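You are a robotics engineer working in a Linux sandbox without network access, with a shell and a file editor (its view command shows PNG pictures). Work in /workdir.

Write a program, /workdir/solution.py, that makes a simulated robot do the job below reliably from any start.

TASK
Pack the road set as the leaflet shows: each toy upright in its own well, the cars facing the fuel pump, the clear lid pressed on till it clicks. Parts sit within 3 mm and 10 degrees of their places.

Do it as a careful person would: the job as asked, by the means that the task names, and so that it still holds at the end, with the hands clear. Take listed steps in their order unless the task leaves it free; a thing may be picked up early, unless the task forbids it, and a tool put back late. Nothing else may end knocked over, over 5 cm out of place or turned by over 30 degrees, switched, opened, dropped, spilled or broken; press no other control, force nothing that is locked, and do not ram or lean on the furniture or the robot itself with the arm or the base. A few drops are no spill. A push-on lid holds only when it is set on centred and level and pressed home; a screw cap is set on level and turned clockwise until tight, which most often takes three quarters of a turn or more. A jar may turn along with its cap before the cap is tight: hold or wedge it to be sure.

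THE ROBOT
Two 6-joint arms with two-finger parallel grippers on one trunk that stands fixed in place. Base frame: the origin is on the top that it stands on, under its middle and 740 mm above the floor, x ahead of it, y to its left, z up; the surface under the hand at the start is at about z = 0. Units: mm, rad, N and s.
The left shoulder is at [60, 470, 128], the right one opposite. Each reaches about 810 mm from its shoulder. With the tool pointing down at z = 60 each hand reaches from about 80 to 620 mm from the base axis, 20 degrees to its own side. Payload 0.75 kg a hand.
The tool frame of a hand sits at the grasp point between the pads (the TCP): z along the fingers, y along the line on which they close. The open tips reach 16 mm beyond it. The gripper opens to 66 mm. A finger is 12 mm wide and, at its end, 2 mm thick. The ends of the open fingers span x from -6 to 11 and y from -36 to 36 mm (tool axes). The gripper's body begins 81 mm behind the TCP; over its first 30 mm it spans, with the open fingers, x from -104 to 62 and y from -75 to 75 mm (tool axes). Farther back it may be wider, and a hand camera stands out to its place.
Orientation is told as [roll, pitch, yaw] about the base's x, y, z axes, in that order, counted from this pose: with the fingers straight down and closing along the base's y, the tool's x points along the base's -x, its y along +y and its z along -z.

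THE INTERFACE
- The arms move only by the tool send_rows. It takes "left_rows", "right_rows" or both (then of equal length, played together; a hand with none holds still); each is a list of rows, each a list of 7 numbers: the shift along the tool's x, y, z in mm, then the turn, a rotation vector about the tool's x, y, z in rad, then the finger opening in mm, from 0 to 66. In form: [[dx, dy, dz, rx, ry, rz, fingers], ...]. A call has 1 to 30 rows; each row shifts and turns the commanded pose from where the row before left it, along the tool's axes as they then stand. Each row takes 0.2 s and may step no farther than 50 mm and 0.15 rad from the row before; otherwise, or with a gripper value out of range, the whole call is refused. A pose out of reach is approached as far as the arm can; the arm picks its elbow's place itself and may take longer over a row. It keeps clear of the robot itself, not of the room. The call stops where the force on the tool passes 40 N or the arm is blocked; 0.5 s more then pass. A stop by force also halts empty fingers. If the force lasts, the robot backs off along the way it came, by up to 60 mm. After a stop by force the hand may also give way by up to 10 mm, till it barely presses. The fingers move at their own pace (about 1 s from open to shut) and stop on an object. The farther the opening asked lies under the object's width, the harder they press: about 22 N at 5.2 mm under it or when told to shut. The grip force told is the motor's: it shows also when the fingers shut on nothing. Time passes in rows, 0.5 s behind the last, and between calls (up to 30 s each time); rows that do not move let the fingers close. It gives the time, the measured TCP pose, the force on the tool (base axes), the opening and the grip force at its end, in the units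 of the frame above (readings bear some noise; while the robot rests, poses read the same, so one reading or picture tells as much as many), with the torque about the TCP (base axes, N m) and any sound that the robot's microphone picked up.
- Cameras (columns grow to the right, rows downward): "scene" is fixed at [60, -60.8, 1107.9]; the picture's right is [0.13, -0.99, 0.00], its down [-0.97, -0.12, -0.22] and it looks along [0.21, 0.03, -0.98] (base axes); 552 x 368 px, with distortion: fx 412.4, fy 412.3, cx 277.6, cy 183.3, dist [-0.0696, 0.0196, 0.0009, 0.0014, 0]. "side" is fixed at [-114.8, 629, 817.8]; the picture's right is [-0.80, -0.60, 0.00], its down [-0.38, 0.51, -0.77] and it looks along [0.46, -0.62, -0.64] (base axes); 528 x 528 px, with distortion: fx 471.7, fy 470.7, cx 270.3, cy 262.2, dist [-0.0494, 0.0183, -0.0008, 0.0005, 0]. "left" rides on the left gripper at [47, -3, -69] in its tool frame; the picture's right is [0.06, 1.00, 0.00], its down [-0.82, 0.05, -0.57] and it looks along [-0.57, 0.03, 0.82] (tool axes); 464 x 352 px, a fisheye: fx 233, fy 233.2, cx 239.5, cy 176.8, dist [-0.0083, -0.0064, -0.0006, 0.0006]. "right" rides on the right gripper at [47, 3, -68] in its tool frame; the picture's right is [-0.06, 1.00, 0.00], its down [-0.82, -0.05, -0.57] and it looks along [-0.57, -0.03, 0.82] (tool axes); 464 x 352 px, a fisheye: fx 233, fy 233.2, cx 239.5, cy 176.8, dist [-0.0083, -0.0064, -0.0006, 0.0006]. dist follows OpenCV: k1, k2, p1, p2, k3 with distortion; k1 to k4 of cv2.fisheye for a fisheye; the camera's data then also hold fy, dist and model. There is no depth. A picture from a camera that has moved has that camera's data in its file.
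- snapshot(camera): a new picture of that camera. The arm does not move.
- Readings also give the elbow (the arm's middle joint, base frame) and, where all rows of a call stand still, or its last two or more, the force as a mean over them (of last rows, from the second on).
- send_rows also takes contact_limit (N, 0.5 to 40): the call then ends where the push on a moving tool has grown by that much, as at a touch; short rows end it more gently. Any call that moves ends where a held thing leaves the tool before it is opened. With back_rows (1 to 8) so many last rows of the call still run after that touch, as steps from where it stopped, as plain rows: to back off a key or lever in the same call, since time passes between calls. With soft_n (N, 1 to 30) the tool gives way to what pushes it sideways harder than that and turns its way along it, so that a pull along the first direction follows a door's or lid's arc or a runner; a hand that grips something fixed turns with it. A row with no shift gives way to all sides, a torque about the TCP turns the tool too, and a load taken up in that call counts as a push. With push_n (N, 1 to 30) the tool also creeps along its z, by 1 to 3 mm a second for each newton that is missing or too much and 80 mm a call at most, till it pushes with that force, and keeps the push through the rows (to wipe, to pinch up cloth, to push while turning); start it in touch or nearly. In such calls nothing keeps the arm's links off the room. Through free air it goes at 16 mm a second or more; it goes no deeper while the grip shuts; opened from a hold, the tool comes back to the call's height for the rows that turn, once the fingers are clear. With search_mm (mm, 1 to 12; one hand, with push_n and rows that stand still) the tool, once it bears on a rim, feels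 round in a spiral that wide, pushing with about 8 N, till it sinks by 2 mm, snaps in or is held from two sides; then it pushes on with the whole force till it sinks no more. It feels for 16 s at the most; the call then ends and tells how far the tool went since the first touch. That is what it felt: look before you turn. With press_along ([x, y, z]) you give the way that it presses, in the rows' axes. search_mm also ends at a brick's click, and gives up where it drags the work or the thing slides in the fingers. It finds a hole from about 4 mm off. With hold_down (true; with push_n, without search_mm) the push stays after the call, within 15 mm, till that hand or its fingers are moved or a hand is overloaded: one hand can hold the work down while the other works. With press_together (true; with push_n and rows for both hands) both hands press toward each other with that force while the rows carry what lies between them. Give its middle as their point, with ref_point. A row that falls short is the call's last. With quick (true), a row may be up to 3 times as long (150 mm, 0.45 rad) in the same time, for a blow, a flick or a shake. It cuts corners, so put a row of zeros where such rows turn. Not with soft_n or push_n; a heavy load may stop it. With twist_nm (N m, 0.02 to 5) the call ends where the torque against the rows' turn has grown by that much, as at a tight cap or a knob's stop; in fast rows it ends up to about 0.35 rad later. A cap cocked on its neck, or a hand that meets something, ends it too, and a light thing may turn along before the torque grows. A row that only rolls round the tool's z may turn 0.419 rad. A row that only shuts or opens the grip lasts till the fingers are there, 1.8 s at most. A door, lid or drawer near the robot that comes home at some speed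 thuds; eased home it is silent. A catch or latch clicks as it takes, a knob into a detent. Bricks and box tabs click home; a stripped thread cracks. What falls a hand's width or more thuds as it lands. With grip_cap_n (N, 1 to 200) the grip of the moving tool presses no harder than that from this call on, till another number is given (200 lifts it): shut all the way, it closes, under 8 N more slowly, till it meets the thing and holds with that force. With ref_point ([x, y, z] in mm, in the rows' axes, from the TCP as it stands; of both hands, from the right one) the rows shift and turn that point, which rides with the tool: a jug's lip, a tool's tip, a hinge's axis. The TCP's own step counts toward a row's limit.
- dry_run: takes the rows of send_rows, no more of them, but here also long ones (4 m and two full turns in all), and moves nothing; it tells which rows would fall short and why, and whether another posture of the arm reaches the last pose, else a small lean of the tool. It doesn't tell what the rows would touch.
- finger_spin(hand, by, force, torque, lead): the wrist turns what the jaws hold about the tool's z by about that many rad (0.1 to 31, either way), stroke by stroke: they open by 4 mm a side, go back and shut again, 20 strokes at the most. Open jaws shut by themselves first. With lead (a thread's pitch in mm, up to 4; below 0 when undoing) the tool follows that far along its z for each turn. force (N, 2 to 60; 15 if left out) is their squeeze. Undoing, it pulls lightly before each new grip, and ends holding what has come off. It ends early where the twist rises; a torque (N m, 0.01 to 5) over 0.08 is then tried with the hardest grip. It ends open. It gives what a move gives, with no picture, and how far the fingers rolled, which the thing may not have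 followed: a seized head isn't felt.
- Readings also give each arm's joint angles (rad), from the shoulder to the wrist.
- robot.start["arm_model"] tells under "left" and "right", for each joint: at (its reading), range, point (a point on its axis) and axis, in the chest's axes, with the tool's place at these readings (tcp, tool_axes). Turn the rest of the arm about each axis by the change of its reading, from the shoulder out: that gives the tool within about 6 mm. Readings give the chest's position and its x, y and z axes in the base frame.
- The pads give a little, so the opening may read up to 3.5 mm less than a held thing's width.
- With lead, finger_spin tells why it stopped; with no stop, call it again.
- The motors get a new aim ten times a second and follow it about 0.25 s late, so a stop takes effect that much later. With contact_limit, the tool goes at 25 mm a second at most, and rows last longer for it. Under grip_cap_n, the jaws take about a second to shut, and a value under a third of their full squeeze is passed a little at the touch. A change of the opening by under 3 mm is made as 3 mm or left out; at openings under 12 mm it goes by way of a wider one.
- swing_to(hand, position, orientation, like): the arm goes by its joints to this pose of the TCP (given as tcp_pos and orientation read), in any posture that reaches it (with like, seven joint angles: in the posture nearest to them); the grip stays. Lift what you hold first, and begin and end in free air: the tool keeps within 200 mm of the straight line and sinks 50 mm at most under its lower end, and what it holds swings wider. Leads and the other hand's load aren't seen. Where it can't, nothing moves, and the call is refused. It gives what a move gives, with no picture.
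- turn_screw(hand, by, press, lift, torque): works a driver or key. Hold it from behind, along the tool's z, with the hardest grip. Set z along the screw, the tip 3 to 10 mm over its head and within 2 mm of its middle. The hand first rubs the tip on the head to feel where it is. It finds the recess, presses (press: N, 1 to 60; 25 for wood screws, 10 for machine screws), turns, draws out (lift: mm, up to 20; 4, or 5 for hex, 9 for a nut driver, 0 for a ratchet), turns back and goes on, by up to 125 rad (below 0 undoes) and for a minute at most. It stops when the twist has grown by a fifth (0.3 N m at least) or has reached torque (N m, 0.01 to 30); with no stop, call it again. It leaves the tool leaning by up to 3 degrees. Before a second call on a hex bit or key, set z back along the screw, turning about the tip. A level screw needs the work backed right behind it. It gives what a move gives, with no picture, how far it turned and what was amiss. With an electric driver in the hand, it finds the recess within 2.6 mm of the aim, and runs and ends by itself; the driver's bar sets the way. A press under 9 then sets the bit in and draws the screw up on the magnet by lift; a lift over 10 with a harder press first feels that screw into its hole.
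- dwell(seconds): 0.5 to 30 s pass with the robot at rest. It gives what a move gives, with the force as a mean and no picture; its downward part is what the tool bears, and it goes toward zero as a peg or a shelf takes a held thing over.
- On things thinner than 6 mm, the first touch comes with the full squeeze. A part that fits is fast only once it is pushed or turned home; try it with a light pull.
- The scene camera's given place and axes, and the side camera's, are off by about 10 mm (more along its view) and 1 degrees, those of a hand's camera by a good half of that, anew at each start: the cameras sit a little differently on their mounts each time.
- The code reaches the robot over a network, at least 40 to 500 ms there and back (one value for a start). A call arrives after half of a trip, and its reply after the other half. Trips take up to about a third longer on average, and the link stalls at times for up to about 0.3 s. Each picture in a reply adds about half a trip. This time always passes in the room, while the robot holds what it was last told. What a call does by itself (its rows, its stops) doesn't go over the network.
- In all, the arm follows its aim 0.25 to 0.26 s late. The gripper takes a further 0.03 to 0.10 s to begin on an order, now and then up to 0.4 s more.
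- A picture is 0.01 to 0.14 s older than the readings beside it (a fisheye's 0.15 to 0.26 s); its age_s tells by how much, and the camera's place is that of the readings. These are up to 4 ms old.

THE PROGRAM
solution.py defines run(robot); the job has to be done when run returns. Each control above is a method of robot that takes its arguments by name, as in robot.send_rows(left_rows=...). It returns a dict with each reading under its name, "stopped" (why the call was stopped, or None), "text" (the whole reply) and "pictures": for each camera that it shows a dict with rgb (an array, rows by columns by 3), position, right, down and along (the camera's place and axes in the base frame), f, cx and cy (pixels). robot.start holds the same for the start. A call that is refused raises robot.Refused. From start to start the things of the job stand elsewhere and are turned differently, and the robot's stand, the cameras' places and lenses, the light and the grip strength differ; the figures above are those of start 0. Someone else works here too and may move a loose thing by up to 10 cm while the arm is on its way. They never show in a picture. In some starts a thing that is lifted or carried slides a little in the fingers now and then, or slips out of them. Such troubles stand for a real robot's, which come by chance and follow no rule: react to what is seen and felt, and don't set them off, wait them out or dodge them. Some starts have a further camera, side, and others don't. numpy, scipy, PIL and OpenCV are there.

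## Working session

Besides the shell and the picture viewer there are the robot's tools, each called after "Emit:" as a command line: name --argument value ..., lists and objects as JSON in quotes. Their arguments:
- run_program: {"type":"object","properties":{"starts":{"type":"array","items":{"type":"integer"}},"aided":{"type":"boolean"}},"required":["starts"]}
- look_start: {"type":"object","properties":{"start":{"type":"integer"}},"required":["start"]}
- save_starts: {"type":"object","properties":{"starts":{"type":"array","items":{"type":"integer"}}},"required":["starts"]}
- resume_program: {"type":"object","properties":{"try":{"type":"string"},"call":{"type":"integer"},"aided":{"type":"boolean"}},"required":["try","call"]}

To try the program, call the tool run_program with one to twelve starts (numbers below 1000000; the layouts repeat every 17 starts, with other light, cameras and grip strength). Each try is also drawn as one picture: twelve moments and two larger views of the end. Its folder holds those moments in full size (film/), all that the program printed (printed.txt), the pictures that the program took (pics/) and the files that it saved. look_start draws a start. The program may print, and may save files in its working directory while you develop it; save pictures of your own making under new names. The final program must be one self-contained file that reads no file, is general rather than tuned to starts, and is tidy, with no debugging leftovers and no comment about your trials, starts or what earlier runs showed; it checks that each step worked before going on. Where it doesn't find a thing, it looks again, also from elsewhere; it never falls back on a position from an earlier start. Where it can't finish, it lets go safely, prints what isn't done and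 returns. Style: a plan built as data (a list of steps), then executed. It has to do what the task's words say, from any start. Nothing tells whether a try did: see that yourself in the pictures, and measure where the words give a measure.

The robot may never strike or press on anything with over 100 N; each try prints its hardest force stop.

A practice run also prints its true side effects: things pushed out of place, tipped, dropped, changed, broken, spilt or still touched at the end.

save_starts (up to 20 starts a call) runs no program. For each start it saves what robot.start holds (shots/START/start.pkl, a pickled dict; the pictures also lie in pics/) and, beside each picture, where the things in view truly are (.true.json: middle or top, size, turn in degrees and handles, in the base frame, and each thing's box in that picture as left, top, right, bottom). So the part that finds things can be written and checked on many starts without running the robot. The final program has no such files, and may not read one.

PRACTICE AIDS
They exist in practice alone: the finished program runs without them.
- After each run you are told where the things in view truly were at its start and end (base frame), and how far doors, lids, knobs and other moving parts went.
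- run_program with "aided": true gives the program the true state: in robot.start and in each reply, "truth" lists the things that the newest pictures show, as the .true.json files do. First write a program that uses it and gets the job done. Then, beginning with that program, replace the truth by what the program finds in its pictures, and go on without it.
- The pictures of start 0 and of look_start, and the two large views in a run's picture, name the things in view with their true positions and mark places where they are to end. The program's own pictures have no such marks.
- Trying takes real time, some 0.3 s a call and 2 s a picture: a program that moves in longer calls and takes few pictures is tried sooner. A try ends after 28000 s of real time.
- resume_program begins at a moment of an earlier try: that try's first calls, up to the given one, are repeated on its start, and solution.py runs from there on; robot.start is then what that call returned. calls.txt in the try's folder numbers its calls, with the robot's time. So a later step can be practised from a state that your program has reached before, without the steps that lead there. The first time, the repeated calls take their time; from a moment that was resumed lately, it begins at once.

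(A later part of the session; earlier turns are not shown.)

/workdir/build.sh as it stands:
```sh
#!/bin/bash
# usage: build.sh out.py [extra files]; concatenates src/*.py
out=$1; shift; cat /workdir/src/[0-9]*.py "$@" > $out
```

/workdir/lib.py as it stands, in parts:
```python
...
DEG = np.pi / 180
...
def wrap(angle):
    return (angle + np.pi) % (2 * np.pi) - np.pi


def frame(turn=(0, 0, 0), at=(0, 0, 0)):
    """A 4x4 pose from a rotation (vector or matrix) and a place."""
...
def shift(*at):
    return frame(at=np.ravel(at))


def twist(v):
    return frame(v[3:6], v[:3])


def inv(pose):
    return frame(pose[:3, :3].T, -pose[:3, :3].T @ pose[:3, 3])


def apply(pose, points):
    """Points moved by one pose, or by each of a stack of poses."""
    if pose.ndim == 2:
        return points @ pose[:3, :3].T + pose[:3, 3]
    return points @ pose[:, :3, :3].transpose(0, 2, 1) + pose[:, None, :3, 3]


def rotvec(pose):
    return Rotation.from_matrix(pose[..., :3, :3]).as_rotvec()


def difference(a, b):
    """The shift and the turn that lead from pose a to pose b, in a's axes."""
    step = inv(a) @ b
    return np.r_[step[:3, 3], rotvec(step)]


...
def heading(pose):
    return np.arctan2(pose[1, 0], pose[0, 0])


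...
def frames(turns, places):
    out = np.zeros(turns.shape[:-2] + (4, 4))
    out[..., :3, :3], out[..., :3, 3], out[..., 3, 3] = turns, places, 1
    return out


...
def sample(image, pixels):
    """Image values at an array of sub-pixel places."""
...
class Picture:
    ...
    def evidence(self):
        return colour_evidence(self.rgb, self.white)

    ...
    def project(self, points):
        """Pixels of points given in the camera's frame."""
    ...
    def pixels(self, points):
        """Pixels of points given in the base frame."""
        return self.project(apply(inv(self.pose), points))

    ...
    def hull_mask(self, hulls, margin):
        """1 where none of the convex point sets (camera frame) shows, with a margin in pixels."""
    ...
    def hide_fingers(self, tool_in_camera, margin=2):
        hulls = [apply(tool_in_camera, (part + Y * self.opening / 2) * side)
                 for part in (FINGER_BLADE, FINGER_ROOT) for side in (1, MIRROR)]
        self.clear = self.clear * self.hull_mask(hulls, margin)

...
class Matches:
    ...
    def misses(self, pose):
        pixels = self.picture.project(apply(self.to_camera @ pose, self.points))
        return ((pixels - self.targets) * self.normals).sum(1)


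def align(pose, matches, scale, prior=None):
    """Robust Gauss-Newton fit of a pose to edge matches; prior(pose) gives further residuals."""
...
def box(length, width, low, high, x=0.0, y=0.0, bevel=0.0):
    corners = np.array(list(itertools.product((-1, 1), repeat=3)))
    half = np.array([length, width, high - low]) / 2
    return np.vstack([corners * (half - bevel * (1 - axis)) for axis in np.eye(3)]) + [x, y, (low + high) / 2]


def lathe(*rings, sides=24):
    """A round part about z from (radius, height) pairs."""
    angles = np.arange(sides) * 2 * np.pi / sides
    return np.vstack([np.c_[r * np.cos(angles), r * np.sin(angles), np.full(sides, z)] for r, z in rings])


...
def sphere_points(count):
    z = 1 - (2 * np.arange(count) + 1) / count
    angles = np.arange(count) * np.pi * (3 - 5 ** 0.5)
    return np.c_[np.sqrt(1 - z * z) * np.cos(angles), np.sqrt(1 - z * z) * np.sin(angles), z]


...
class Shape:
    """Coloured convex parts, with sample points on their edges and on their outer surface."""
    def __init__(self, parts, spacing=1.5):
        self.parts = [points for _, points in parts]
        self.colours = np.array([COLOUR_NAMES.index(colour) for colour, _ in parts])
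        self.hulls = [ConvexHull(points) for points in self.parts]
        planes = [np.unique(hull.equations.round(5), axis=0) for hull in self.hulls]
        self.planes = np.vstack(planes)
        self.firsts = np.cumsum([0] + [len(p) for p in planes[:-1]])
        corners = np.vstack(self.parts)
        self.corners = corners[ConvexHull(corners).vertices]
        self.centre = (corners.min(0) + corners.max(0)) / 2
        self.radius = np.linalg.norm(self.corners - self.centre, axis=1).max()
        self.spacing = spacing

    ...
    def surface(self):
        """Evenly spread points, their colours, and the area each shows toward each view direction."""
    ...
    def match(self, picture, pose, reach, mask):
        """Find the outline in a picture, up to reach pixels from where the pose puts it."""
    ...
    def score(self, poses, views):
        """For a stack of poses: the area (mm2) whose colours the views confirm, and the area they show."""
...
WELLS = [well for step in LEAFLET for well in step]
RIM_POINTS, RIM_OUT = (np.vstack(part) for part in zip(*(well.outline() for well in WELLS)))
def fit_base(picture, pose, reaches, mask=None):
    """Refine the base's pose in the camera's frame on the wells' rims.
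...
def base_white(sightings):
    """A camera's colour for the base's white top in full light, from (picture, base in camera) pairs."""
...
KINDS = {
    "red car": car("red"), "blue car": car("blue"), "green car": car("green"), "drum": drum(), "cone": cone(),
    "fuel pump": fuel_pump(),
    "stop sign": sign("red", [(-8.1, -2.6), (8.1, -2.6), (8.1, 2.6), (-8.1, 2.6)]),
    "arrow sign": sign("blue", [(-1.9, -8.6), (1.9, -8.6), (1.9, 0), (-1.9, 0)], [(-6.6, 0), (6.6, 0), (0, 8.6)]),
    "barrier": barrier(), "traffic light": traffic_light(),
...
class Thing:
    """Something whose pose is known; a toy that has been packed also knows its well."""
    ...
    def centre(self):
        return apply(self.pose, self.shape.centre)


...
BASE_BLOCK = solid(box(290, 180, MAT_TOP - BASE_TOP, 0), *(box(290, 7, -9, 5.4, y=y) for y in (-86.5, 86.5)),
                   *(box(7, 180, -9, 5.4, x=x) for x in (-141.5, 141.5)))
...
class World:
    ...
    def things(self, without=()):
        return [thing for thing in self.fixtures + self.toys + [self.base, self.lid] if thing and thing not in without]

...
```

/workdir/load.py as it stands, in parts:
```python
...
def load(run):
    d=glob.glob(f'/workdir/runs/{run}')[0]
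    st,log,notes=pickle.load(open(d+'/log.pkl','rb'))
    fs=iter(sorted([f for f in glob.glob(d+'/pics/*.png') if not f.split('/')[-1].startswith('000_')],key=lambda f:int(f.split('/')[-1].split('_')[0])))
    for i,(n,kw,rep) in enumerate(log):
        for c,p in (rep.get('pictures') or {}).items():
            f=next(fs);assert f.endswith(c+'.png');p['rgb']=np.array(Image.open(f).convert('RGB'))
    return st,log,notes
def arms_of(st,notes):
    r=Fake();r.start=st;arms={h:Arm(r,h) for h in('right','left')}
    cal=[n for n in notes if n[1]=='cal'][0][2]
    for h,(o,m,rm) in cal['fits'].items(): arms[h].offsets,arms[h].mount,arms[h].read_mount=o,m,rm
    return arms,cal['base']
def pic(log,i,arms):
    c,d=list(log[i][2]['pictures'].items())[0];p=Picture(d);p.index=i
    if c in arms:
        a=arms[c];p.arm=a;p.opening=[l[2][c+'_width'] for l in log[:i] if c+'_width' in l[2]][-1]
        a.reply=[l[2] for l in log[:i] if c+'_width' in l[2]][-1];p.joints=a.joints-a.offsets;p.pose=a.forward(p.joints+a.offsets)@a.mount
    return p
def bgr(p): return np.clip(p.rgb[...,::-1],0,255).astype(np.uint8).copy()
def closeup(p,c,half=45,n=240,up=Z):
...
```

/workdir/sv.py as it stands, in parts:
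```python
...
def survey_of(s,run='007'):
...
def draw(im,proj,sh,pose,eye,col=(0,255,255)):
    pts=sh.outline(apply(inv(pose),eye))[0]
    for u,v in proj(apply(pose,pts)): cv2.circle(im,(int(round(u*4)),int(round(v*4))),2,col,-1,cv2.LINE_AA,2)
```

View /workdir/v/a.png

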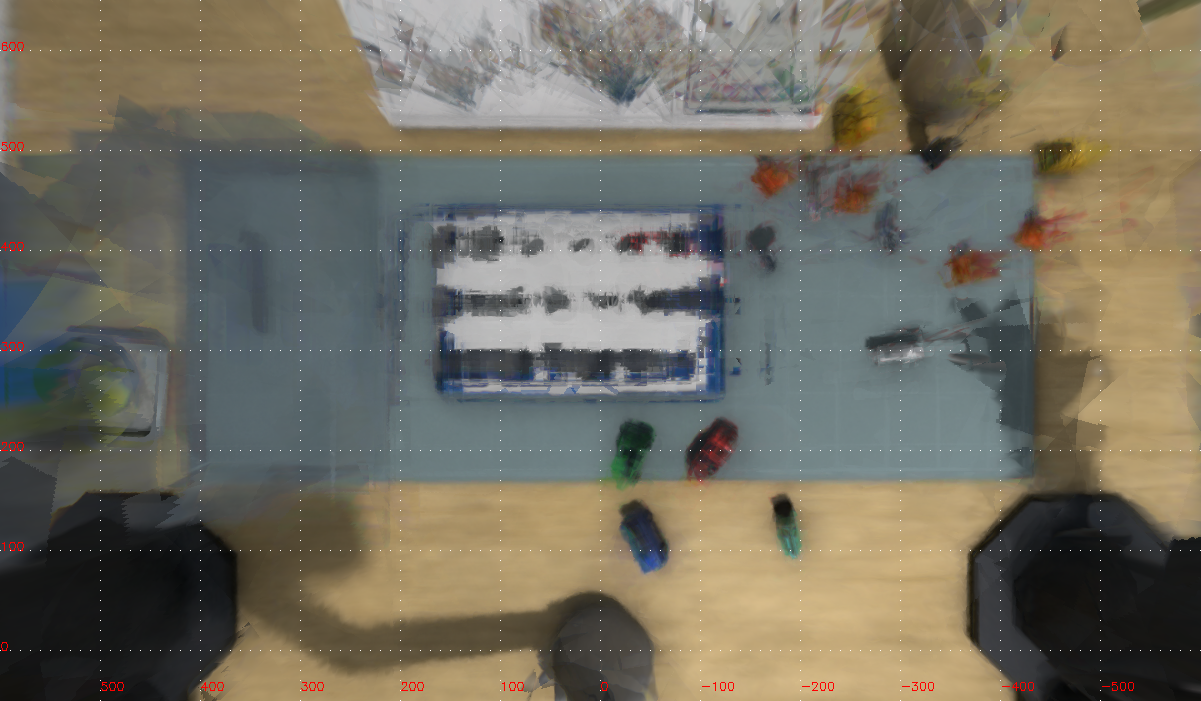

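```bash
cd /workdir && cat > src/55_search.py <<'E'
# ---------------------------------------------------------------- finding things in pictures

def climb(shape, poses, views, spread, chains=(96, 32, 12, 6, 3, 2, 1)):
    """Improve poses on the colour score by random steps, dropping the worse ones as it goes.

    spread: the first steps' size along and about the base's axes."""
    random = np.random.default_rng(0)
    poses = np.array(poses)
    for done, count in enumerate(chains):
        poses = poses[:count if done else None]
        steps = random.normal(size=(len(poses), max(int(160 / len(poses) ** 0.65), 4), 6)) * spread * 0.72 ** done
        steps[:, 0] = 0
        turns = Rotation.from_rotvec(steps[..., 3:].reshape(-1, 3)).as_matrix().reshape(steps.shape[:2] + (3, 3))
        turns = turns @ poses[:, None, :3, :3]
        trials = frames(turns, apply(poses, shape.centre[None]) + steps[..., :3] - turns @ shape.centre)
        scores = shape.score(trials.reshape(-1, 4, 4), views)[0].reshape(len(poses), -1)
        poses = trials[np.arange(len(poses)), scores.argmax(1)][np.argsort(-scores.max(1))]
    return poses[0]


def refine(shape, pose, views, firmness, reaches=(4, 3, 2, 2)):
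    """Fit a pose to the outline in the views; gives it with the share of the outline that was found.

    firmness: how much the pose resists change along and about the base's axes (pixels per mm and rad)."""
    start = pose

    def prior(trial):
        return np.r_[apply(trial, shape.centre) - apply(start, shape.centre), rotvec(trial @ inv(start))] * firmness

    for reach in reaches:
        matches = [shape.match(picture, pose, reach, mask) for picture, mask in views]
        pose = align(pose, matches, max(reach / 4, 0.5), prior)
    support = np.concatenate([m.weights / (1 + m.misses(pose) ** 2) for m in matches])
    return pose, support.sum() / (len(support) + 5)


def agreement(shape, pose, views):
    """From -1 to 1, how well the colours in the views fit; and the share of the shape that one view shows."""
    (confirmed,), (visible,) = shape.score(pose[None], views)
    return confirmed / (visible + 20), visible / (np.linalg.norm(shape.surface[1], axis=1).sum() / 4)


def views_of(shape, point, pictures, others, count=5):
    """The pictures that show a place best, each masked where other things hide it or could be taken for it."""
    around = point + sphere_points(20) * shape.radius * 0.7
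    views = []
    for picture in pictures:
        eye = picture.pose[:3, 3]
        if sample(picture.clear, picture.pixels(around)).mean() > 0.2:
            distance = np.linalg.norm(point - eye)
            hiding = [thing for thing in others
                      if np.linalg.norm(thing.centre - eye) < distance or thing.shape.colour in shape.colours[shape.colours != BLACK]]
            mask = picture.clear * picture.hull_mask(
                [apply(inv(picture.pose) @ thing.pose, part) for thing in hiding for part in thing.shape.parts], 1)
            views.append((sample(mask, picture.pixels(around)).mean() / distance, picture, mask))
    views.sort(key=lambda view: -view[0])
    return [(picture, mask) for worth, picture, mask in views[:count] if worth > 0.25 * views[0][0]]


def colour_peaks(colour, pictures, things, grid, count):
    """The grid points at which the pictures agree best on a colour, apart from the known things."""
    votes, weights = np.zeros((2, len(grid)))
    for picture in pictures:
        to_camera = inv(picture.pose)
        mask = picture.clear * picture.hull_mask([apply(to_camera @ t.pose, part) for t in things for part in t.shape.parts], 2)
        layers = cv2.blur(np.dstack([picture.evidence[..., colour] * mask + mask, mask]), (3, 3))
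        seen = apply(to_camera.astype(np.float32), grid)
        found = sample(layers, picture.project(seen)).T * np.minimum(200 / np.linalg.norm(seen, axis=1), 1) ** 2
        votes, weights = votes + found[0], weights + found[1]
    votes = votes / (weights + 0.6)
    found = []
    while len(found) < count and votes.max() > 0.35:
        found.append(grid[votes.argmax()].astype(float))
        votes[np.linalg.norm(grid - found[-1], axis=1) < 24] = 0
    return found


def place_toy(kind, point, views, floors):
    """The best pose for a toy near a point: lying level on one of the floors, or leaning."""
    seeds = [frame(Z * yaw, [*point[:2], floor]) @ rest for floor in floors for number, rest in enumerate(kind.rests)
             for yaw in np.arange(0, 2 * np.pi / (1 if number else kind.turns) - 0.01, 20 * DEG)]
    level = climb(kind, seeds, views, [7, 7, 0, 0, 0, 0.2])
    turns = Rotation.random(50, random_state=0).as_matrix()
    leaning = climb(kind, [level] * 10 + list(frames(turns, point - turns @ kind.centre)), views, [5, 5, 5, 0.25, 0.25, 0.25])
    level, level_support = refine(kind, level, views, [0, 0, 2, 300, 300, 0])
    leaning, leaning_support = refine(kind, leaning, views, [0, 0, 0, 3, 3, 3])
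    return level, level_support, agreement(kind, level, views), leaning, leaning_support, agreement(kind, leaning, views)
E
sed -i 's/^MAT, WOOD = .*/MAT, WOOD, BLACK = (COLOUR_NAMES.index(name) for name in ("mat", "wood", "black"))/' src/22_colours.py
python3 - <<'E'
import re
s=open('/workdir/src/25_shapes.py').read()
s=s.replace("""        self.hulls = [ConvexHull""","""        self.colour = self.colours[0]
        self.hulls = [ConvexHull""")
open('/workdir/src/25_shapes.py','w').write(s)
E
./build.sh lib.py
cat > c4.py <<'E'
from sv import *
import sys,time
for s in map(int,sys.argv[1:]):
    arms,B,S,C,T,st=survey_of(s);T=T[1]
    base=Thing('base',BASE_BLOCK,B)
    grid=np.stack(np.meshgrid(np.arange(0,560,4),np.arange(-530,230,4),np.arange(12,56,8),indexing='ij'),-1).reshape(-1,3).astype(np.float32)
    found=[]
    for name,kind in KINDS.items():
        n=sum(w.toy==name for w in WELLS)
        t0=time.time()
        pk=colour_peaks(kind.colour,S,found+[base],grid,n+3)
        t1=time.time()
        R=[]
        for p in pk:
            V=views_of(kind,p,S,found)
            if not V: continue
            r=place_toy(kind,p,V,(0,9))
            c=apply(r[0],kind.centre);c2=apply(r[3],kind.centre)
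            tt=min([t for t in T if t['name']==name],key=lambda t:np.linalg.norm(t['centre']-c))
            ok=np.linalg.norm(tt['centre']-c)<20
            tilt=lambda P:np.arccos(P[2,2])/DEG
            print(f"{name:13s} {'OK ' if ok else '   '} {p} n{len(V)} lvl {(c-tt['centre']*np.array(ok)).round(0)} t{tilt(r[0]):.0f} s{r[1]:.2f} a{r[2][0]:.2f},{r[2][1]:.1f} | {(c2-c).round(0)} t{tilt(r[3]):.0f} s{r[4]:.2f} a{r[5][0]:.2f}", f"true t{tt['tilt']} dy{wrap((heading(r[0])-tt['yaw']*DEG)*kind.turns)/kind.turns/DEG:.0f}" if ok else '')
            R.append((r[1]+r[2][0],r[0]))
        R.sort(key=lambda r:-r[0]);k=0
        for _,P in R:
            th=Thing(name,kind,P)
            if k<n and all(np.linalg.norm(th.centre-f.centre)>18 for f in found): found.append(th);k+=1
        print(f"   {t1-t0:.1f} {time.time()-t1:.1f}s")
E
python3 c4.py 18
```

```text
red car       OK  [ 164. -326.   36.] n5 lvl [-0. -1.  3.] t0 s0.35 a-0.04,4.7 | [ 2. -2. -2.] t21 s0.60 a0.04 true t20 dy5
red car       OK  [ 176. -350.   28.] n5 lvl [-0. -1.  3.] t0 s0.35 a-0.05,4.7 | [ 2. -2. -2.] t21 s0.60 a0.04 true t20 dy5
red car       OK  [ 160. -342.   12.] n5 lvl [-0. -1.  3.] t0 s0.35 a-0.05,4.7 | [ 2. -2. -2.] t21 s0.60 a0.04 true t20 dy5
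red car           [ 444. -170.   52.] n5 lvl [ 452. -143.   24.] t0 s0.15 a-0.75,4.5 | [  0. -20.  42.] t65 s0.16 a-0.75 
   0.5 2.1s
blue car      OK  [188. -82.  36.] n5 lvl [-2. -2. -0.] t0 s0.59 a0.11,4.8 | [0. 0. 0.] t2 s0.60 a0.11 true t0 dy0
blue car          [ 416. -314.   52.] n5 lvl [ 448. -324.   13.] t97 s0.10 a-0.79,4.3 | [-28.  13.  39.] t113 s0.10 a-0.64 
blue car      OK  [212. -90.  20.] n5 lvl [-2. -2. -0.] t0 s0.60 a0.14,4.7 | [0. 0. 0.] t2 s0.60 a0.15 true t0 dy1
blue car      OK  [204. -98.  44.] n5 lvl [-2. -2.  0.] t0 s0.57 a0.09,5.0 | [0. 0. 0.] t1 s0.57 a0.09 true t0 dy0
   0.2 2.0s
green car     OK  [200. -38.  28.] n5 lvl [-4. -4.  0.] t0 s0.40 a-0.05,4.0 | [1. 2. 1.] t1 s0.64 a0.07 true t0 dy-30
green car     OK  [168. -30.  36.] n5 lvl [-3. -1.  0.] t0 s0.63 a0.06,4.9 | [-0.  0.  0.] t1 s0.63 a0.05 true t0 dy-0
green car     OK  [180. -38.  12.] n4 lvl [-3. -2.  0.] t0 s0.63 a0.09,4.1 | [ 0. -0.  0.] t1 s0.64 a0.09 true t0 dy0
green car     OK  [184. -42.  52.] n5 lvl [-3. -1.  0.] t0 s0.63 a0.06,4.9 | [0. 0. 0.] t1 s0.64 a0.06 true t0 dy0
   0.2 1.8s
drum          OK  [ 304. -446.   20.] n5 lvl [2. 0. 0.] t90 s0.52 a0.36,5.2 | [ 0.  0. -0.] t91 s0.53 a0.36 true t90 dy0
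drum          OK  [ 308. -470.   12.] n5 lvl [2. 0. 0.] t90 s0.52 a0.36,5.2 | [ 0.  0. -0.] t91 s0.53 a0.36 true t90 dy0
drum          OK  [ 400. -230.   28.] n5 lvl [-1. -0.  1.] t0 s0.50 a0.16,4.6 | [0. 0. 0.] t3 s0.51 a0.18 true t0 dy13
drum          OK  [ 392. -238.   52.] n5 lvl [-1. -0.  1.] t0 s0.49 a0.16,4.7 | [0. 0. 0.] t1 s0.50 a0.16 true t0 dy9
drum          OK  [ 300. -466.   36.] n5 lvl [2. 0. 0.] t90 s0.52 a0.36,5.2 | [-0.  0. -0.] t91 s0.52 a0.36 true t90 dy1
   0.2 2.1s
cone          OK  [ 328. -362.   44.] n5 lvl [ 0. -1.  2.] t0 s0.58 a-0.01,4.3 | [0. 0. 2.] t1 s0.58 a0.02 true t0 dy0
cone          OK  [ 460. -430.   20.] n5 lvl [ 0. -0.  4.] t0 s0.28 a-0.10,4.6 | [ 0.  0. -3.] t23 s0.57 a0.19 true t21 dy40
cone          OK  [ 464. -450.   44.] n5 lvl [ 0. -0.  4.] t0 s0.29 a-0.11,4.7 | [ 0.  0. -2.] t23 s0.57 a0.18 true t21 dy-31
cone          OK  [ 456. -386.   44.] n5 lvl [0. 0. 2.] t0 s0.59 a-0.07,4.4 | [0. 0. 2.] t2 s0.59 a-0.06 true t0 dy-0
cone          OK  [ 488. -106.   20.] n5 lvl [-2.  1.  2.] t0 s0.60 a0.13,4.7 | [ 0. -0.  2.] t2 s0.61 a0.13 true t0 dy1
cone          OK  [ 448. -390.   12.] n5 lvl [0. 1. 2.] t0 s0.61 a0.10,4.0 | [ 0. -0.  1.] t1 s0.61 a0.12 true t0 dy-0
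cone          OK  [ 336. -366.   20.] n5 lvl [ 0. -1.  2.] t0 s0.58 a-0.01,4.3 | [0. 0. 2.] t1 s0.58 a0.02 true t0 dy0
   0.2 3.0s
fuel pump     OK  [ 252. -330.   12.] n5 lvl [ 0. -2.  2.] t0 s0.60 a0.09,3.0 | [0. 0. 0.] t0 s0.60 a0.09 true t0 dy2
fuel pump     OK  [ 264. -334.   52.] n5 lvl [ 0. -2.  2.] t0 s0.60 a-0.03,4.0 | [0. 0. 0.] t0 s0.61 a-0.02 true t0 dy2
fuel pump     OK  [ 248. -326.   36.] n5 lvl [ 0. -2.  2.] t0 s0.60 a-0.03,4.0 | [0. 0. 0.] t0 s0.61 a-0.02 true t0 dy2
fuel pump     OK  [ 268. -338.   28.] n5 lvl [ 0. -2.  2.] t0 s0.60 a0.07,3.1 | [0. 0. 0.] t0 s0.61 a0.07 true t0 dy2
   0.2 1.8s
stop sign     OK  [ 444. -170.   52.] n5 lvl [-2.  1.  1.] t0 s0.60 a0.10,4.5 | [-0. -0.  1.] t1 s0.60 a0.12 true t0 dy-0
stop sign         [ 460. -426.   20.] n5 lvl [ 460. -424.    8.] t99 s0.17 a-0.39,3.2 | [-2.  0. -5.] t88 s0.16 a-0.34 
stop sign     OK  [ 440. -146.   20.] n5 lvl [-2.  1.  1.] t0 s0.58 a0.15,4.3 | [-0. -0.  1.] t1 s0.58 a0.14 true t0 dy-0
stop sign         [ 356. -322.   52.] n5 lvl [ 358. -314.   27.] t0 s0.26 a-0.35,3.9 | [-5. -5.  3.] t10 s0.25 a-0.33 
   0.2 1.7s
arrow sign    OK  [ 416. -314.   52.] n5 lvl [-0.  0.  1.] t0 s0.62 a0.13,4.3 | [-0. -0.  0.] t0 s0.62 a0.13 true t0 dy1
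arrow sign    OK  [ 428. -318.   28.] n5 lvl [-0.  0.  1.] t0 s0.62 a0.14,4.4 | [-0.  0.  0.] t0 s0.62 a0.15 true t0 dy1
arrow sign        [ 536. -150.   28.] n5 lvl [ 562. -173.   17.] t99 s0.27 a-0.44,2.2 | [-4.  5. -3.] t114 s0.27 a-0.28 
   0.2 1.4s
barrier       OK  [ 332. -202.   28.] n5 lvl [-1. -1.  1.] t0 s0.66 a0.28,4.1 | [ 0. -0.  0.] t0 s0.66 a0.29 true t0 dy1
barrier       OK  [ 332. -214.   52.] n5 lvl [-1. -1.  1.] t0 s0.67 a0.33,3.7 | [-0.  0.  0.] t0 s0.68 a0.33 true t0 dy1
barrier       OK  [ 340. -182.   52.] n5 lvl [-1. -1.  1.] t0 s0.66 a0.28,4.1 | [ 0. -0.  0.] t0 s0.66 a0.29 true t0 dy1
barrier       OK  [ 340. -182.   12.] n5 lvl [-1. -1.  1.] t0 s0.66 a0.28,4.1 | [ 0. -0.  0.] t0 s0.66 a0.29 true t0 dy1
barrier       OK  [ 304. -282.   44.] n5 lvl [-1. -1.  1.] t0 s0.72 a0.35,3.4 | [ 0. -0.  0.] t0 s0.72 a0.35 true t0 dy1
   0.2 2.5s
traffic light     [ 140. -438.   28.] n5 lvl [ 116. -454.   29.] t0 s0.04 a0.19,3.4 | [16.  7. -6.] t39 s0.07 a0.25 
traffic light     [28. -2. 52.] n5 lvl [ 8. 17. 39.] t0 s0.09 a-0.01,4.3 | [ -5. -17.  12.] t126 s0.09 a0.22 
traffic light     [24. 22. 52.] n5 lvl [ 8. 17. 39.] t0 s0.10 a-0.02,4.3 | [-2. -4. 16.] t74 s0.11 a0.21 
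traffic light     [ 24. -26.  52.] n5 lvl [ 6. 16. 39.] t0 s0.10 a-0.03,4.4 | [  6. -28.  21.] t57 s0.13 a0.18 
   0.2 1.9s
```

```bash
cd /workdir && cat > c5.py <<'E'
from sv import *
arms,B,S,C,T,st=survey_of(20)
def slab(x,y,lean,w=420,h=297): 
    return apply(frame(Y*lean*DEG,[x,y,0]),box(4,w,0,h,x=2))
leaf=Shape([('white',slab(0,0,20))],spacing=6)
pot=Shape([('white',lathe((30,0),(40,72))),('green',lathe((25,72),(38,150),sides=8)),('red',lathe((5,190),(28,215),sides=8))],spacing=4)
mat=Shape([('mat',box(320,840,0,9))],spacing=8)
ims=[]
for k in (1,2,4,5,12,13):
    p=S[k];im=cv2.resize(bgr(p),None,fx=1.4,fy=1.4,interpolation=cv2.INTER_CUBIC)
    for sh,P in ((leaf,shift(520,-2,0)),(pot,shift(575,-335,0)),(mat,shift(333,-8,0))):
        draw(im,lambda W:(p.pixels(W)+.5)*1.4-.5,sh,P,p.pose[:3,3])
    ims.append(im)
cv2.imwrite('v/a.png',np.vstack([np.hstack(ims[i:i+3]) for i in range(0,6,3)]))
E
python3 c5.py
```

```text
(no output)
```

View /workdir/v/a.png

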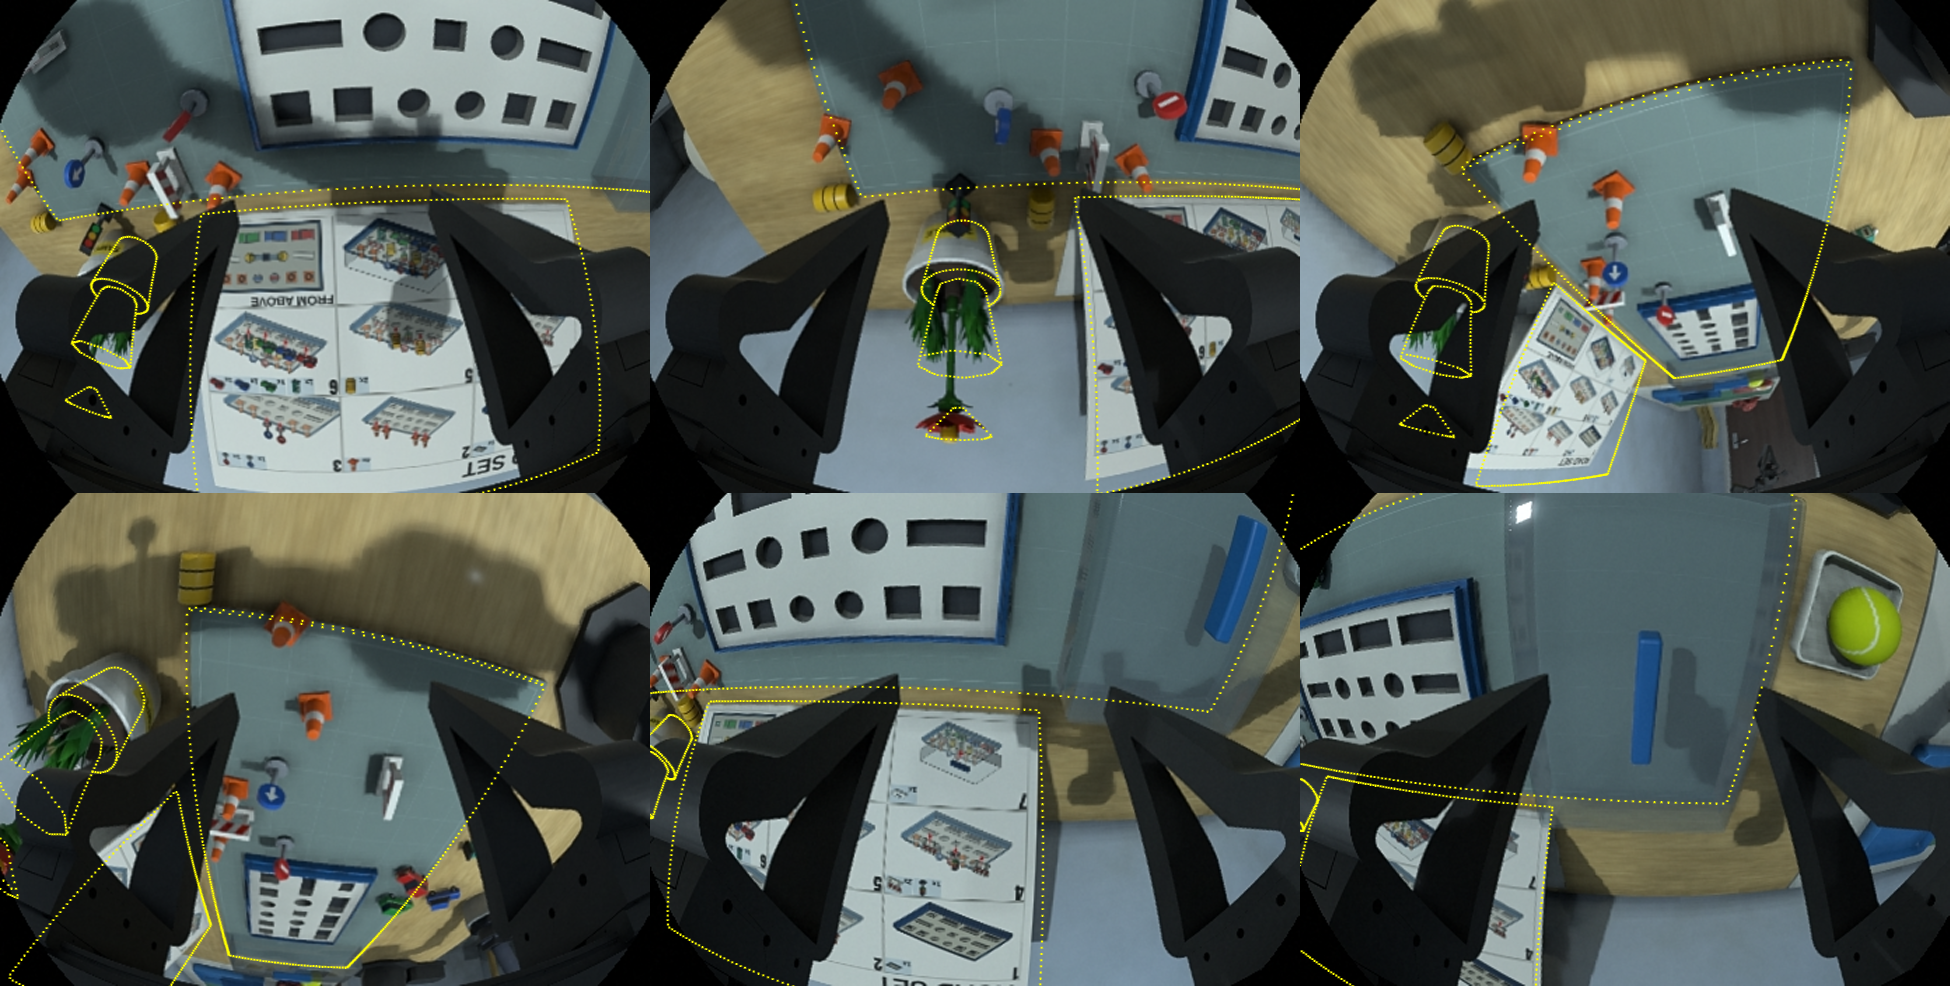

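```bash
cd /workdir && cat > c6.py <<'E'
from sv import *
def fitdims(make,warp,dims,poses,viewsets,free,reaches=(8,6,4,3,2,2)):
    dims=np.array(dims,float);poses=list(poses);nf=len(free)
    for reach in reaches:
        sh=make(dims)
        M=[[sh.match(p,P,reach,m) for p,m in V] for P,V in zip(poses,viewsets)]
        def un(v):
            out=[]
            for i,P in enumerate(poses):
                t=np.zeros(6);t[free]=v[len(dims)+i*nf:len(dims)+(i+1)*nf];t[3:]/=100;out.append(P@twist(t))
            return dims+v[:len(dims)],out
        def res(v):
            d,Ps=un(v);r=[v*0.05]
            for P,ms in zip(Ps,M):
                for m in ms:
                    px=m.picture.project(apply(m.to_camera@P,warp(m.points,dims,d)));r.append(((px-m.targets)*m.normals).sum(1)*m.weights**.5)
            return np.concatenate(r)
        o=least_squares(res,np.zeros(len(dims)+nf*len(poses)),loss='cauchy',f_scale=max(reach/4,.5))
        dims,poses=un(o.x)
    return dims,poses,np.median(abs(o.fun))
if __name__=='__main__':
    D=[survey_of(s) for s in (20,21,23,31)]
    VS=[[(p,p.clear) for p in d[2]] for d in D]
    def leaf(d): return Shape([('white',apply(frame(Y*d[2]*DEG),box(3,d[0],0,d[1],x=1.5)))],spacing=5)
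    wl=lambda P,a,b: apply(frame(Y*b[2]*DEG),apply(frame(-Y*a[2]*DEG),P)*[1,b[0]/a[0],b[1]/a[1]])
    def pot(d): return Shape([('white',lathe((d[0],0),(d[1],d[2])))],spacing=3)
    def wp(P,a,b):
        t=P[:,2:]/a[2];k=(b[0]+(b[1]-b[0])*t)/(a[0]+(a[1]-a[0])*t);return np.c_[P[:,:2]*k,t*b[2]]
    def mat(d): return Shape([('mat',box(d[0],d[1],0,9))],spacing=8)
    wm=lambda P,a,b:P*[b[0]/a[0],b[1]/a[1],1]
    def han(d): return Shape([('blue',box(d[0],d[1],d[2],d[3]))],spacing=1.5)
    wh=lambda P,a,b:np.c_[P[:,:2]*b[:2]/a[:2],b[2]+(P[:,2]-a[2])*(b[3]-b[2])/(a[3]-a[2])]
    for mk,w,d,P,sp,use in ((leaf,wl,[420,297,25],shift(520,-2,0),[15,25,0,0,0,.03],None),(pot,wp,[35,46,72],shift(575,-335,0),[20,25,0,0,0,0],[2,4,5,8]),(mat,wm,[320,840],shift(333,-8,0),[10,15,0,0,0,.02],None),(han,wh,[90,12,85,100],shift(340,300,0),[25,25,0,0,0,.1],[9,12,13])):
        V=[[v[i] for i in use] if use else v for v in VS]
        Ps=[P if mk is mat else climb(mk(d),[P]*4,v,sp) for v in V]
        print(np.array([[*P[:3,3],heading(P)/DEG] for P in Ps]).round(0).tolist())
        d,Ps,r=fitdims(mk,w,d,Ps,V,[0,1,5],(12,10,8,6,4,3,2,2))
        print(mk.__name__,d,r,np.array([[*P[:3,3],heading(P)/DEG] for P in Ps]).round(0).tolist())
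E
python3 c6.py; cat > c7.py <<'E'
from sv import *
st,log,notes=load('006_start5');arms,B=arms_of(st,notes)
idx=[n[0]-1 for n in notes if n[1]=='lid']
print(len(idx),set(n[1] for n in notes))
ims=[cv2.resize(bgr(pic(log,i,arms)),None,fx=1.4,fy=1.4,interpolation=cv2.INTER_CUBIC) for i in idx]
ims+=[ims[0]*0]*(-len(ims)%3)
cv2.imwrite('v/a.png',np.vstack([np.hstack(ims[i:i+3]) for i in range(0,len(ims),3)]))
E
python3 c7.py
```

```text
[[525.0, -4.0, 0.0, -3.0], [527.0, 6.0, 0.0, -1.0], [536.0, -15.0, 0.0, -2.0], [536.0, -18.0, 0.0, -2.0]]
leaf [419.71 299.29  28.08] 0.6314594464077741 [[524.0, -2.0, 0.0, -1.0], [525.0, 8.0, 0.0, 2.0], [533.0, -12.0, 0.0, -0.0], [533.0, -13.0, 0.0, -0.0]]
[[596.0, -328.0, 0.0, 0.0], [568.0, -334.0, 0.0, 0.0], [570.0, -188.0, 0.0, 0.0], [582.0, -182.0, 0.0, 0.0]]
pot [40.01 49.98 78.1 ] 0.3908826566794551 [[565.0, -341.0, 0.0, 35.0], [568.0, -336.0, 0.0, 7.0], [563.0, -182.0, 0.0, 14.0], [562.0, -188.0, 0.0, -130.0]]
[[333.0, -8.0, 0.0, 0.0], [333.0, -8.0, 0.0, 0.0], [333.0, -8.0, 0.0, 0.0], [333.0, -8.0, 0.0, 0.0]]
mat [318.9  842.49] 0.46820415717804487 [[332.0, -10.0, 0.0, -0.0], [333.0, -5.0, 0.0, 0.0], [343.0, -9.0, 0.0, -0.0], [342.0, -10.0, 0.0, -0.0]]
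[[319.0, 303.0, 0.0, 1.0], [318.0, 308.0, 0.0, 1.0], [332.0, 304.0, 0.0, -1.0], [337.0, 302.0, 0.0, 0.0]]
han [88.53 13.41 70.59 87.16] 0.17111870617431904 [[330.0, 303.0, 0.0, 0.0], [331.0, 309.0, 0.0, 0.0], [343.0, 304.0, 0.0, -0.0], [342.0, 302.0, 0.0, -0.0]]
11 {'arrow sign', 'truth', 'cal', 'fuel pump', 'stop sign', 'lid', 'toy drum', 'traffic light'}
```

View /workdir/v/a.png

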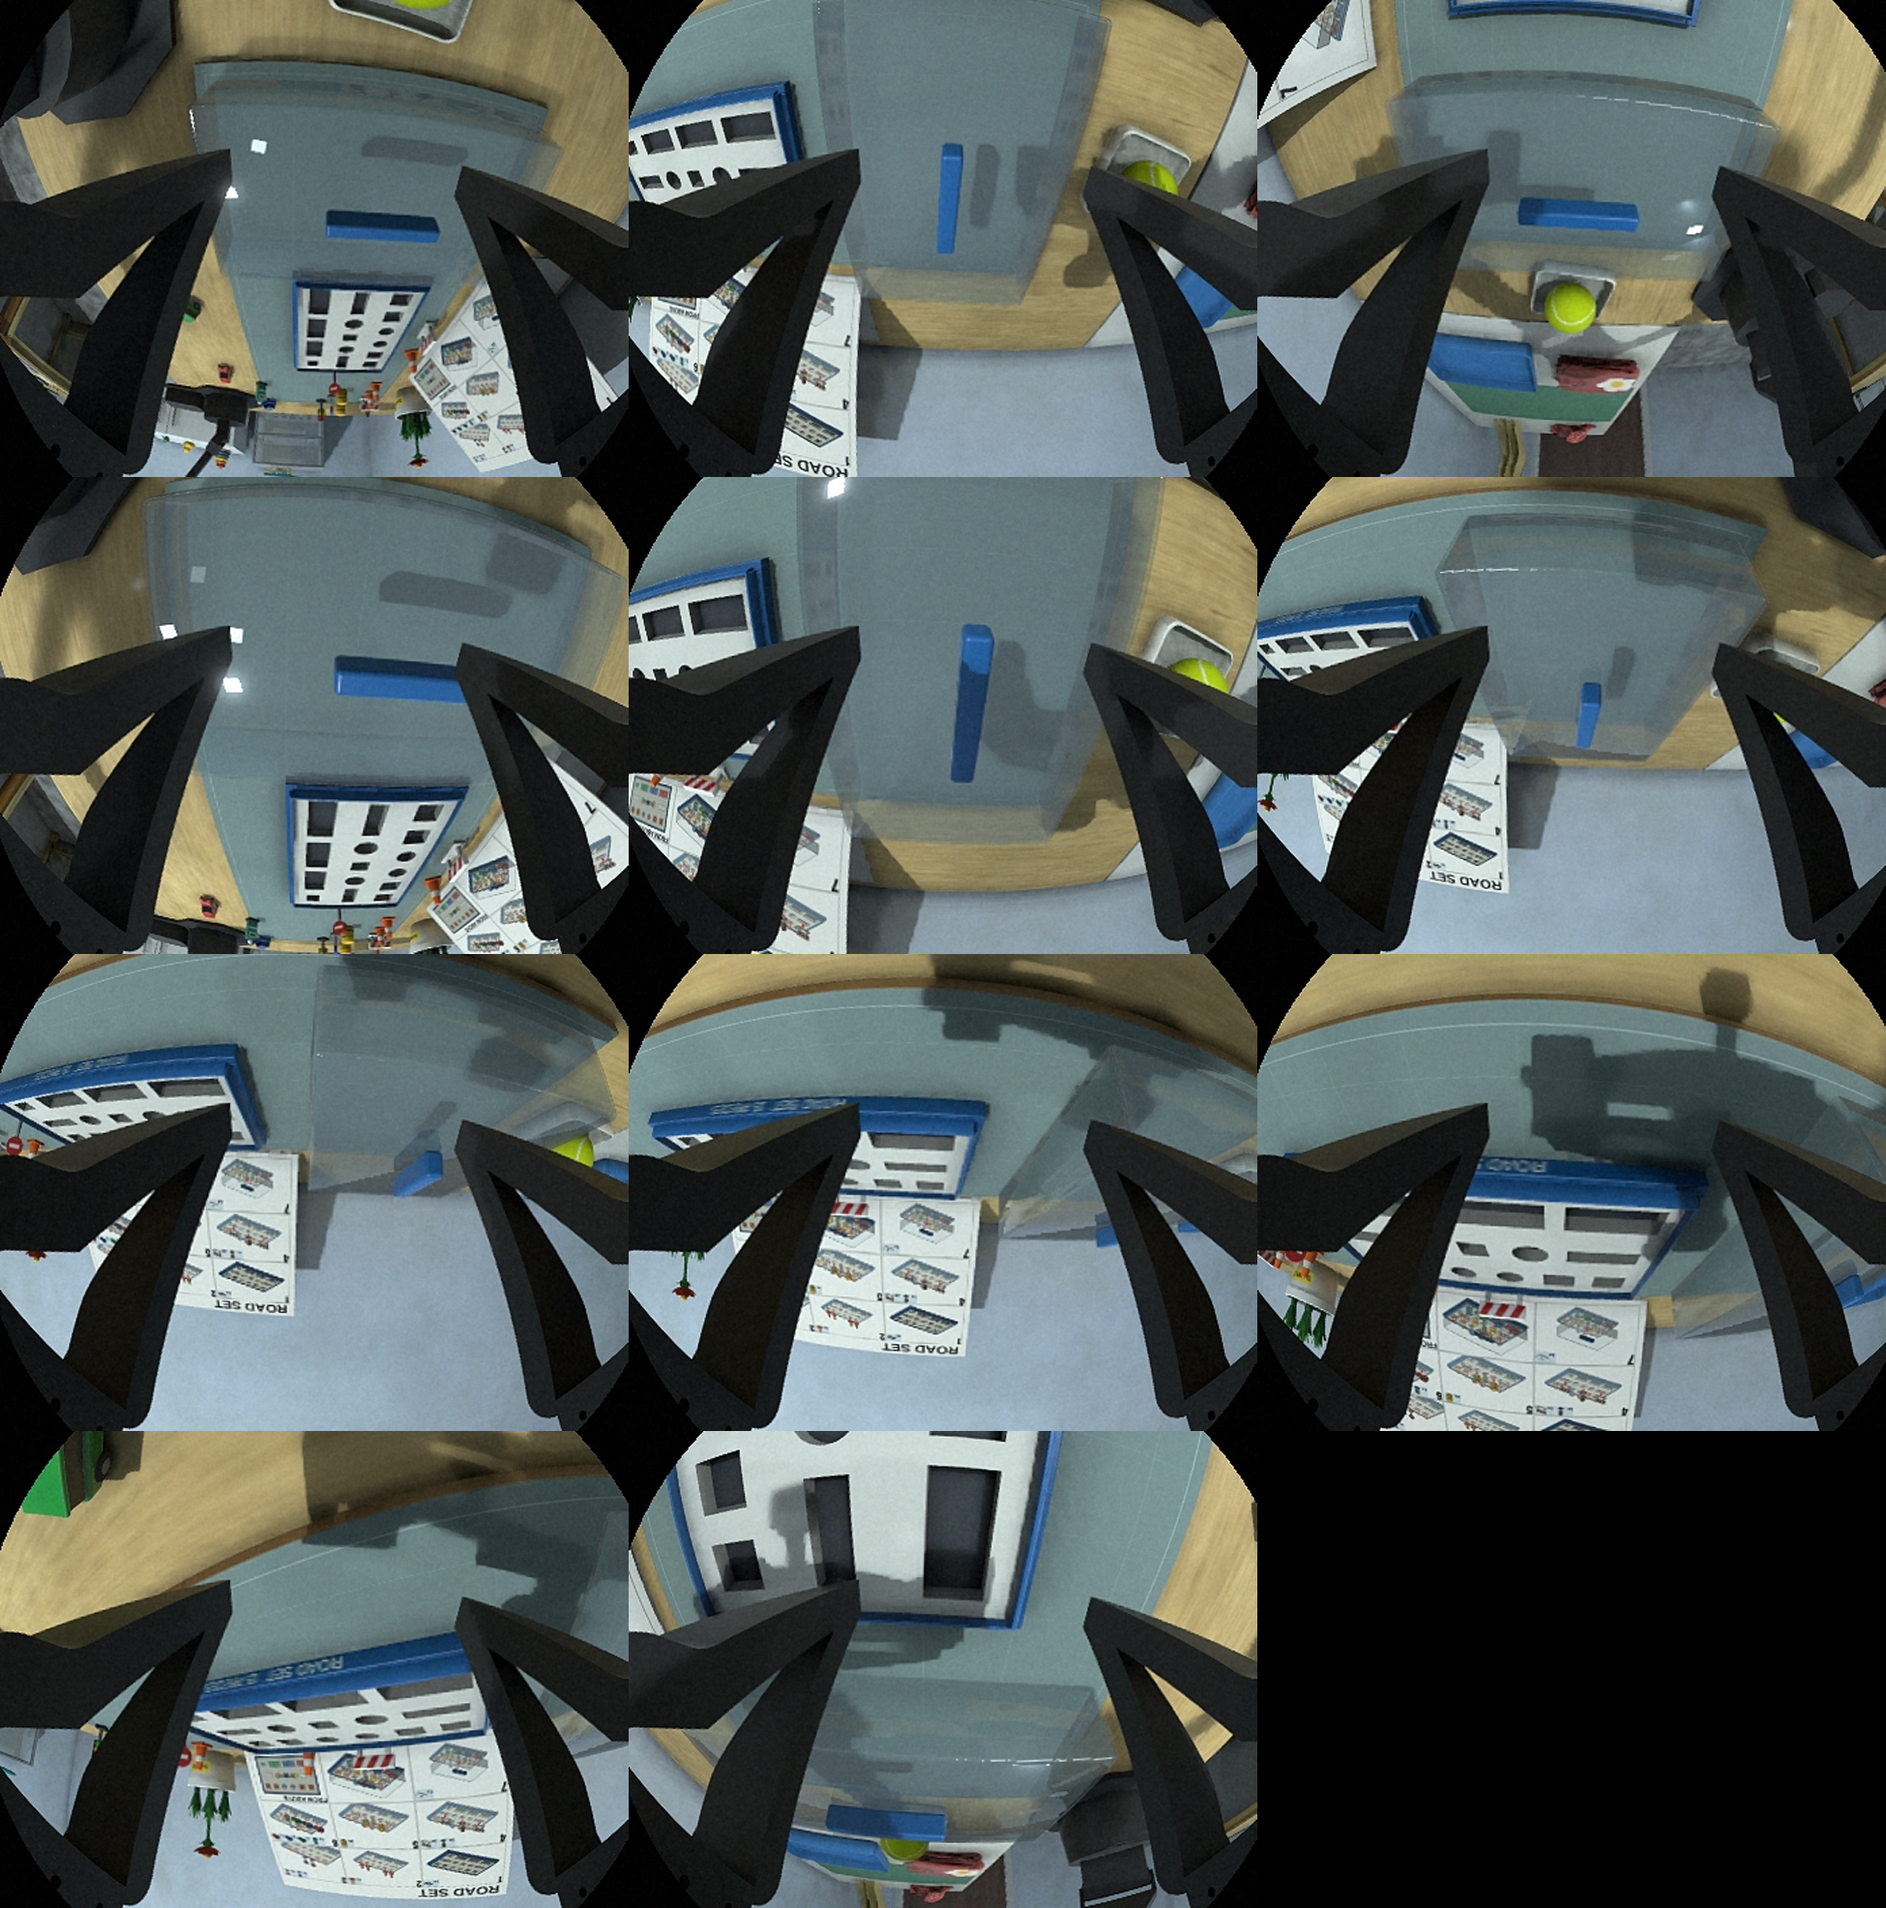

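```bash
cd /workdir && cat > c8.py <<'E'
from sv import *
from c6 import fitdims
def lidpics(run):
    st,log,notes=load(run);arms,B=arms_of(st,notes)
    allp=[pic(log,i,arms) for i,l in enumerate(log) if l[0]=='snapshot' and l[1]['camera']=='left']
    for p in allp: p.hide_fingers(inv(p.arm.mount))
    w=base_white([(p,inv(p.pose)@B) for p in allp[:6]])
    idx=[n[0]-1 for n in notes if n[1]=='lid']
    for p in allp: p.white=w
    return [p for p in allp if p.index in idx],B,[n for n in notes if n[1]=='truth'][0][2]['truth']
def han(d): return Shape([('blue',box(d[0],d[1],d[2],d[3],bevel=1.2))],spacing=1.5)
wh=lambda P,a,b:np.c_[P[:,:2]*b[:2]/a[:2],b[2]+(P[:,2]-a[2])*(b[3]-b[2])/(a[3]-a[2])]
if __name__=='__main__':
  for run in ('006_start5','006_start13'):
    P,B,T=lidpics(run)
    V=[(p,p.clear) for p in P]
    H=climb(han([90,12,71,87]),[shift(340,300,0)]*8,V,[25,35,0,0,0,.1])
    d,Ps,r=fitdims(han,wh,[90,12,71,87],[H],[V],[0,1,5],(8,6,4,3,2,2));print(d,r,Ps[0][:3,3],heading(Ps[0])/DEG)
    if run=='006_start5': H5=Ps[0];P5=P;B5=B
  P,B=P5,B5
  def lines(im,proj,pose,L,W,z,col):
    for a,b in (((-1,-1),(1,-1)),((1,-1),(1,1)),((1,1),(-1,1)),((-1,1),(-1,-1))):
        pts=np.linspace([a[0]*L/2,a[1]*W/2,z],[b[0]*L/2,b[1]*W/2,z],60)
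        for u,v in proj(apply(pose,pts)): cv2.circle(im,(int(u*4),int(v*4)),3,col,-1,cv2.LINE_AA,2)
  ims=[]
  for k,c in ((10,(-145,-90,0)),(9,(-145,-90,0)),(8,(-145,-90,0)),(7,(-145,-90,0))):
    p=P[k];f=fit_base(p,inv(p.pose)@B,(6,4,3,2));print(f[1:],difference(B,p.pose@f[0]))
    Bp=p.pose@f[0] if k==10 else B
    im,proj=closeup(p,apply(Bp,np.array((-125.,-70,0))),45,450)
    im=cv2.convertScaleAbs(im,alpha=1.4);ims.append(im.copy())
    lines(im,proj,Bp,290,180,-16.6,(0,255,255));lines(im,proj,Bp,290,180,-3,(0,0,255));lines(im,proj,Bp,283,173,5.4,(0,255,0))
    pts=apply(Bp,RIM_POINTS-Z*12)
    for u,v in proj(pts): cv2.circle(im,(int(u*4),int(v*4)),3,(255,0,255),-1,cv2.LINE_AA,2)
    ims.append(im)
  for k in (2,5,10,6):
    p=P[k];im,proj=closeup(p,H5[:3,3]+Z*40,170,450);im=cv2.convertScaleAbs(im,alpha=2.2,beta=-130);ims.append(im.copy())
    lines(im,proj,H5,290,180,9,(0,255,255));lines(im,proj,H5,290,180,71,(0,0,255));ims.append(im)
  cv2.imwrite('v/a.png',np.vstack([np.hstack(ims[i:i+4]) for i in range(0,16,4)]))
E
python3 c8.py
```

```text
[88.96 13.   70.07 89.58] 0.26147413548220955 [345.04 302.18   0.  ] -0.443749152318672
[90.01 12.51 71.06 90.11] 0.29900581167763685 [337.02 357.25   0.  ] 0.010064581720975603
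(196, np.float64(0.9949238578680203)) [-0.25  1.69 -0.97 -0.    0.    0.  ]
(516, np.float64(0.8543046357615894)) [-0.58  1.58 -0.13  0.   -0.   -0.  ]
(344, np.float64(0.9856733524355301)) [-0.46  0.57 -0.11  0.   -0.   -0.  ]
(222, np.float64(1.0)) [-0.33 -0.64 -0.11  0.   -0.    0.  ]
```

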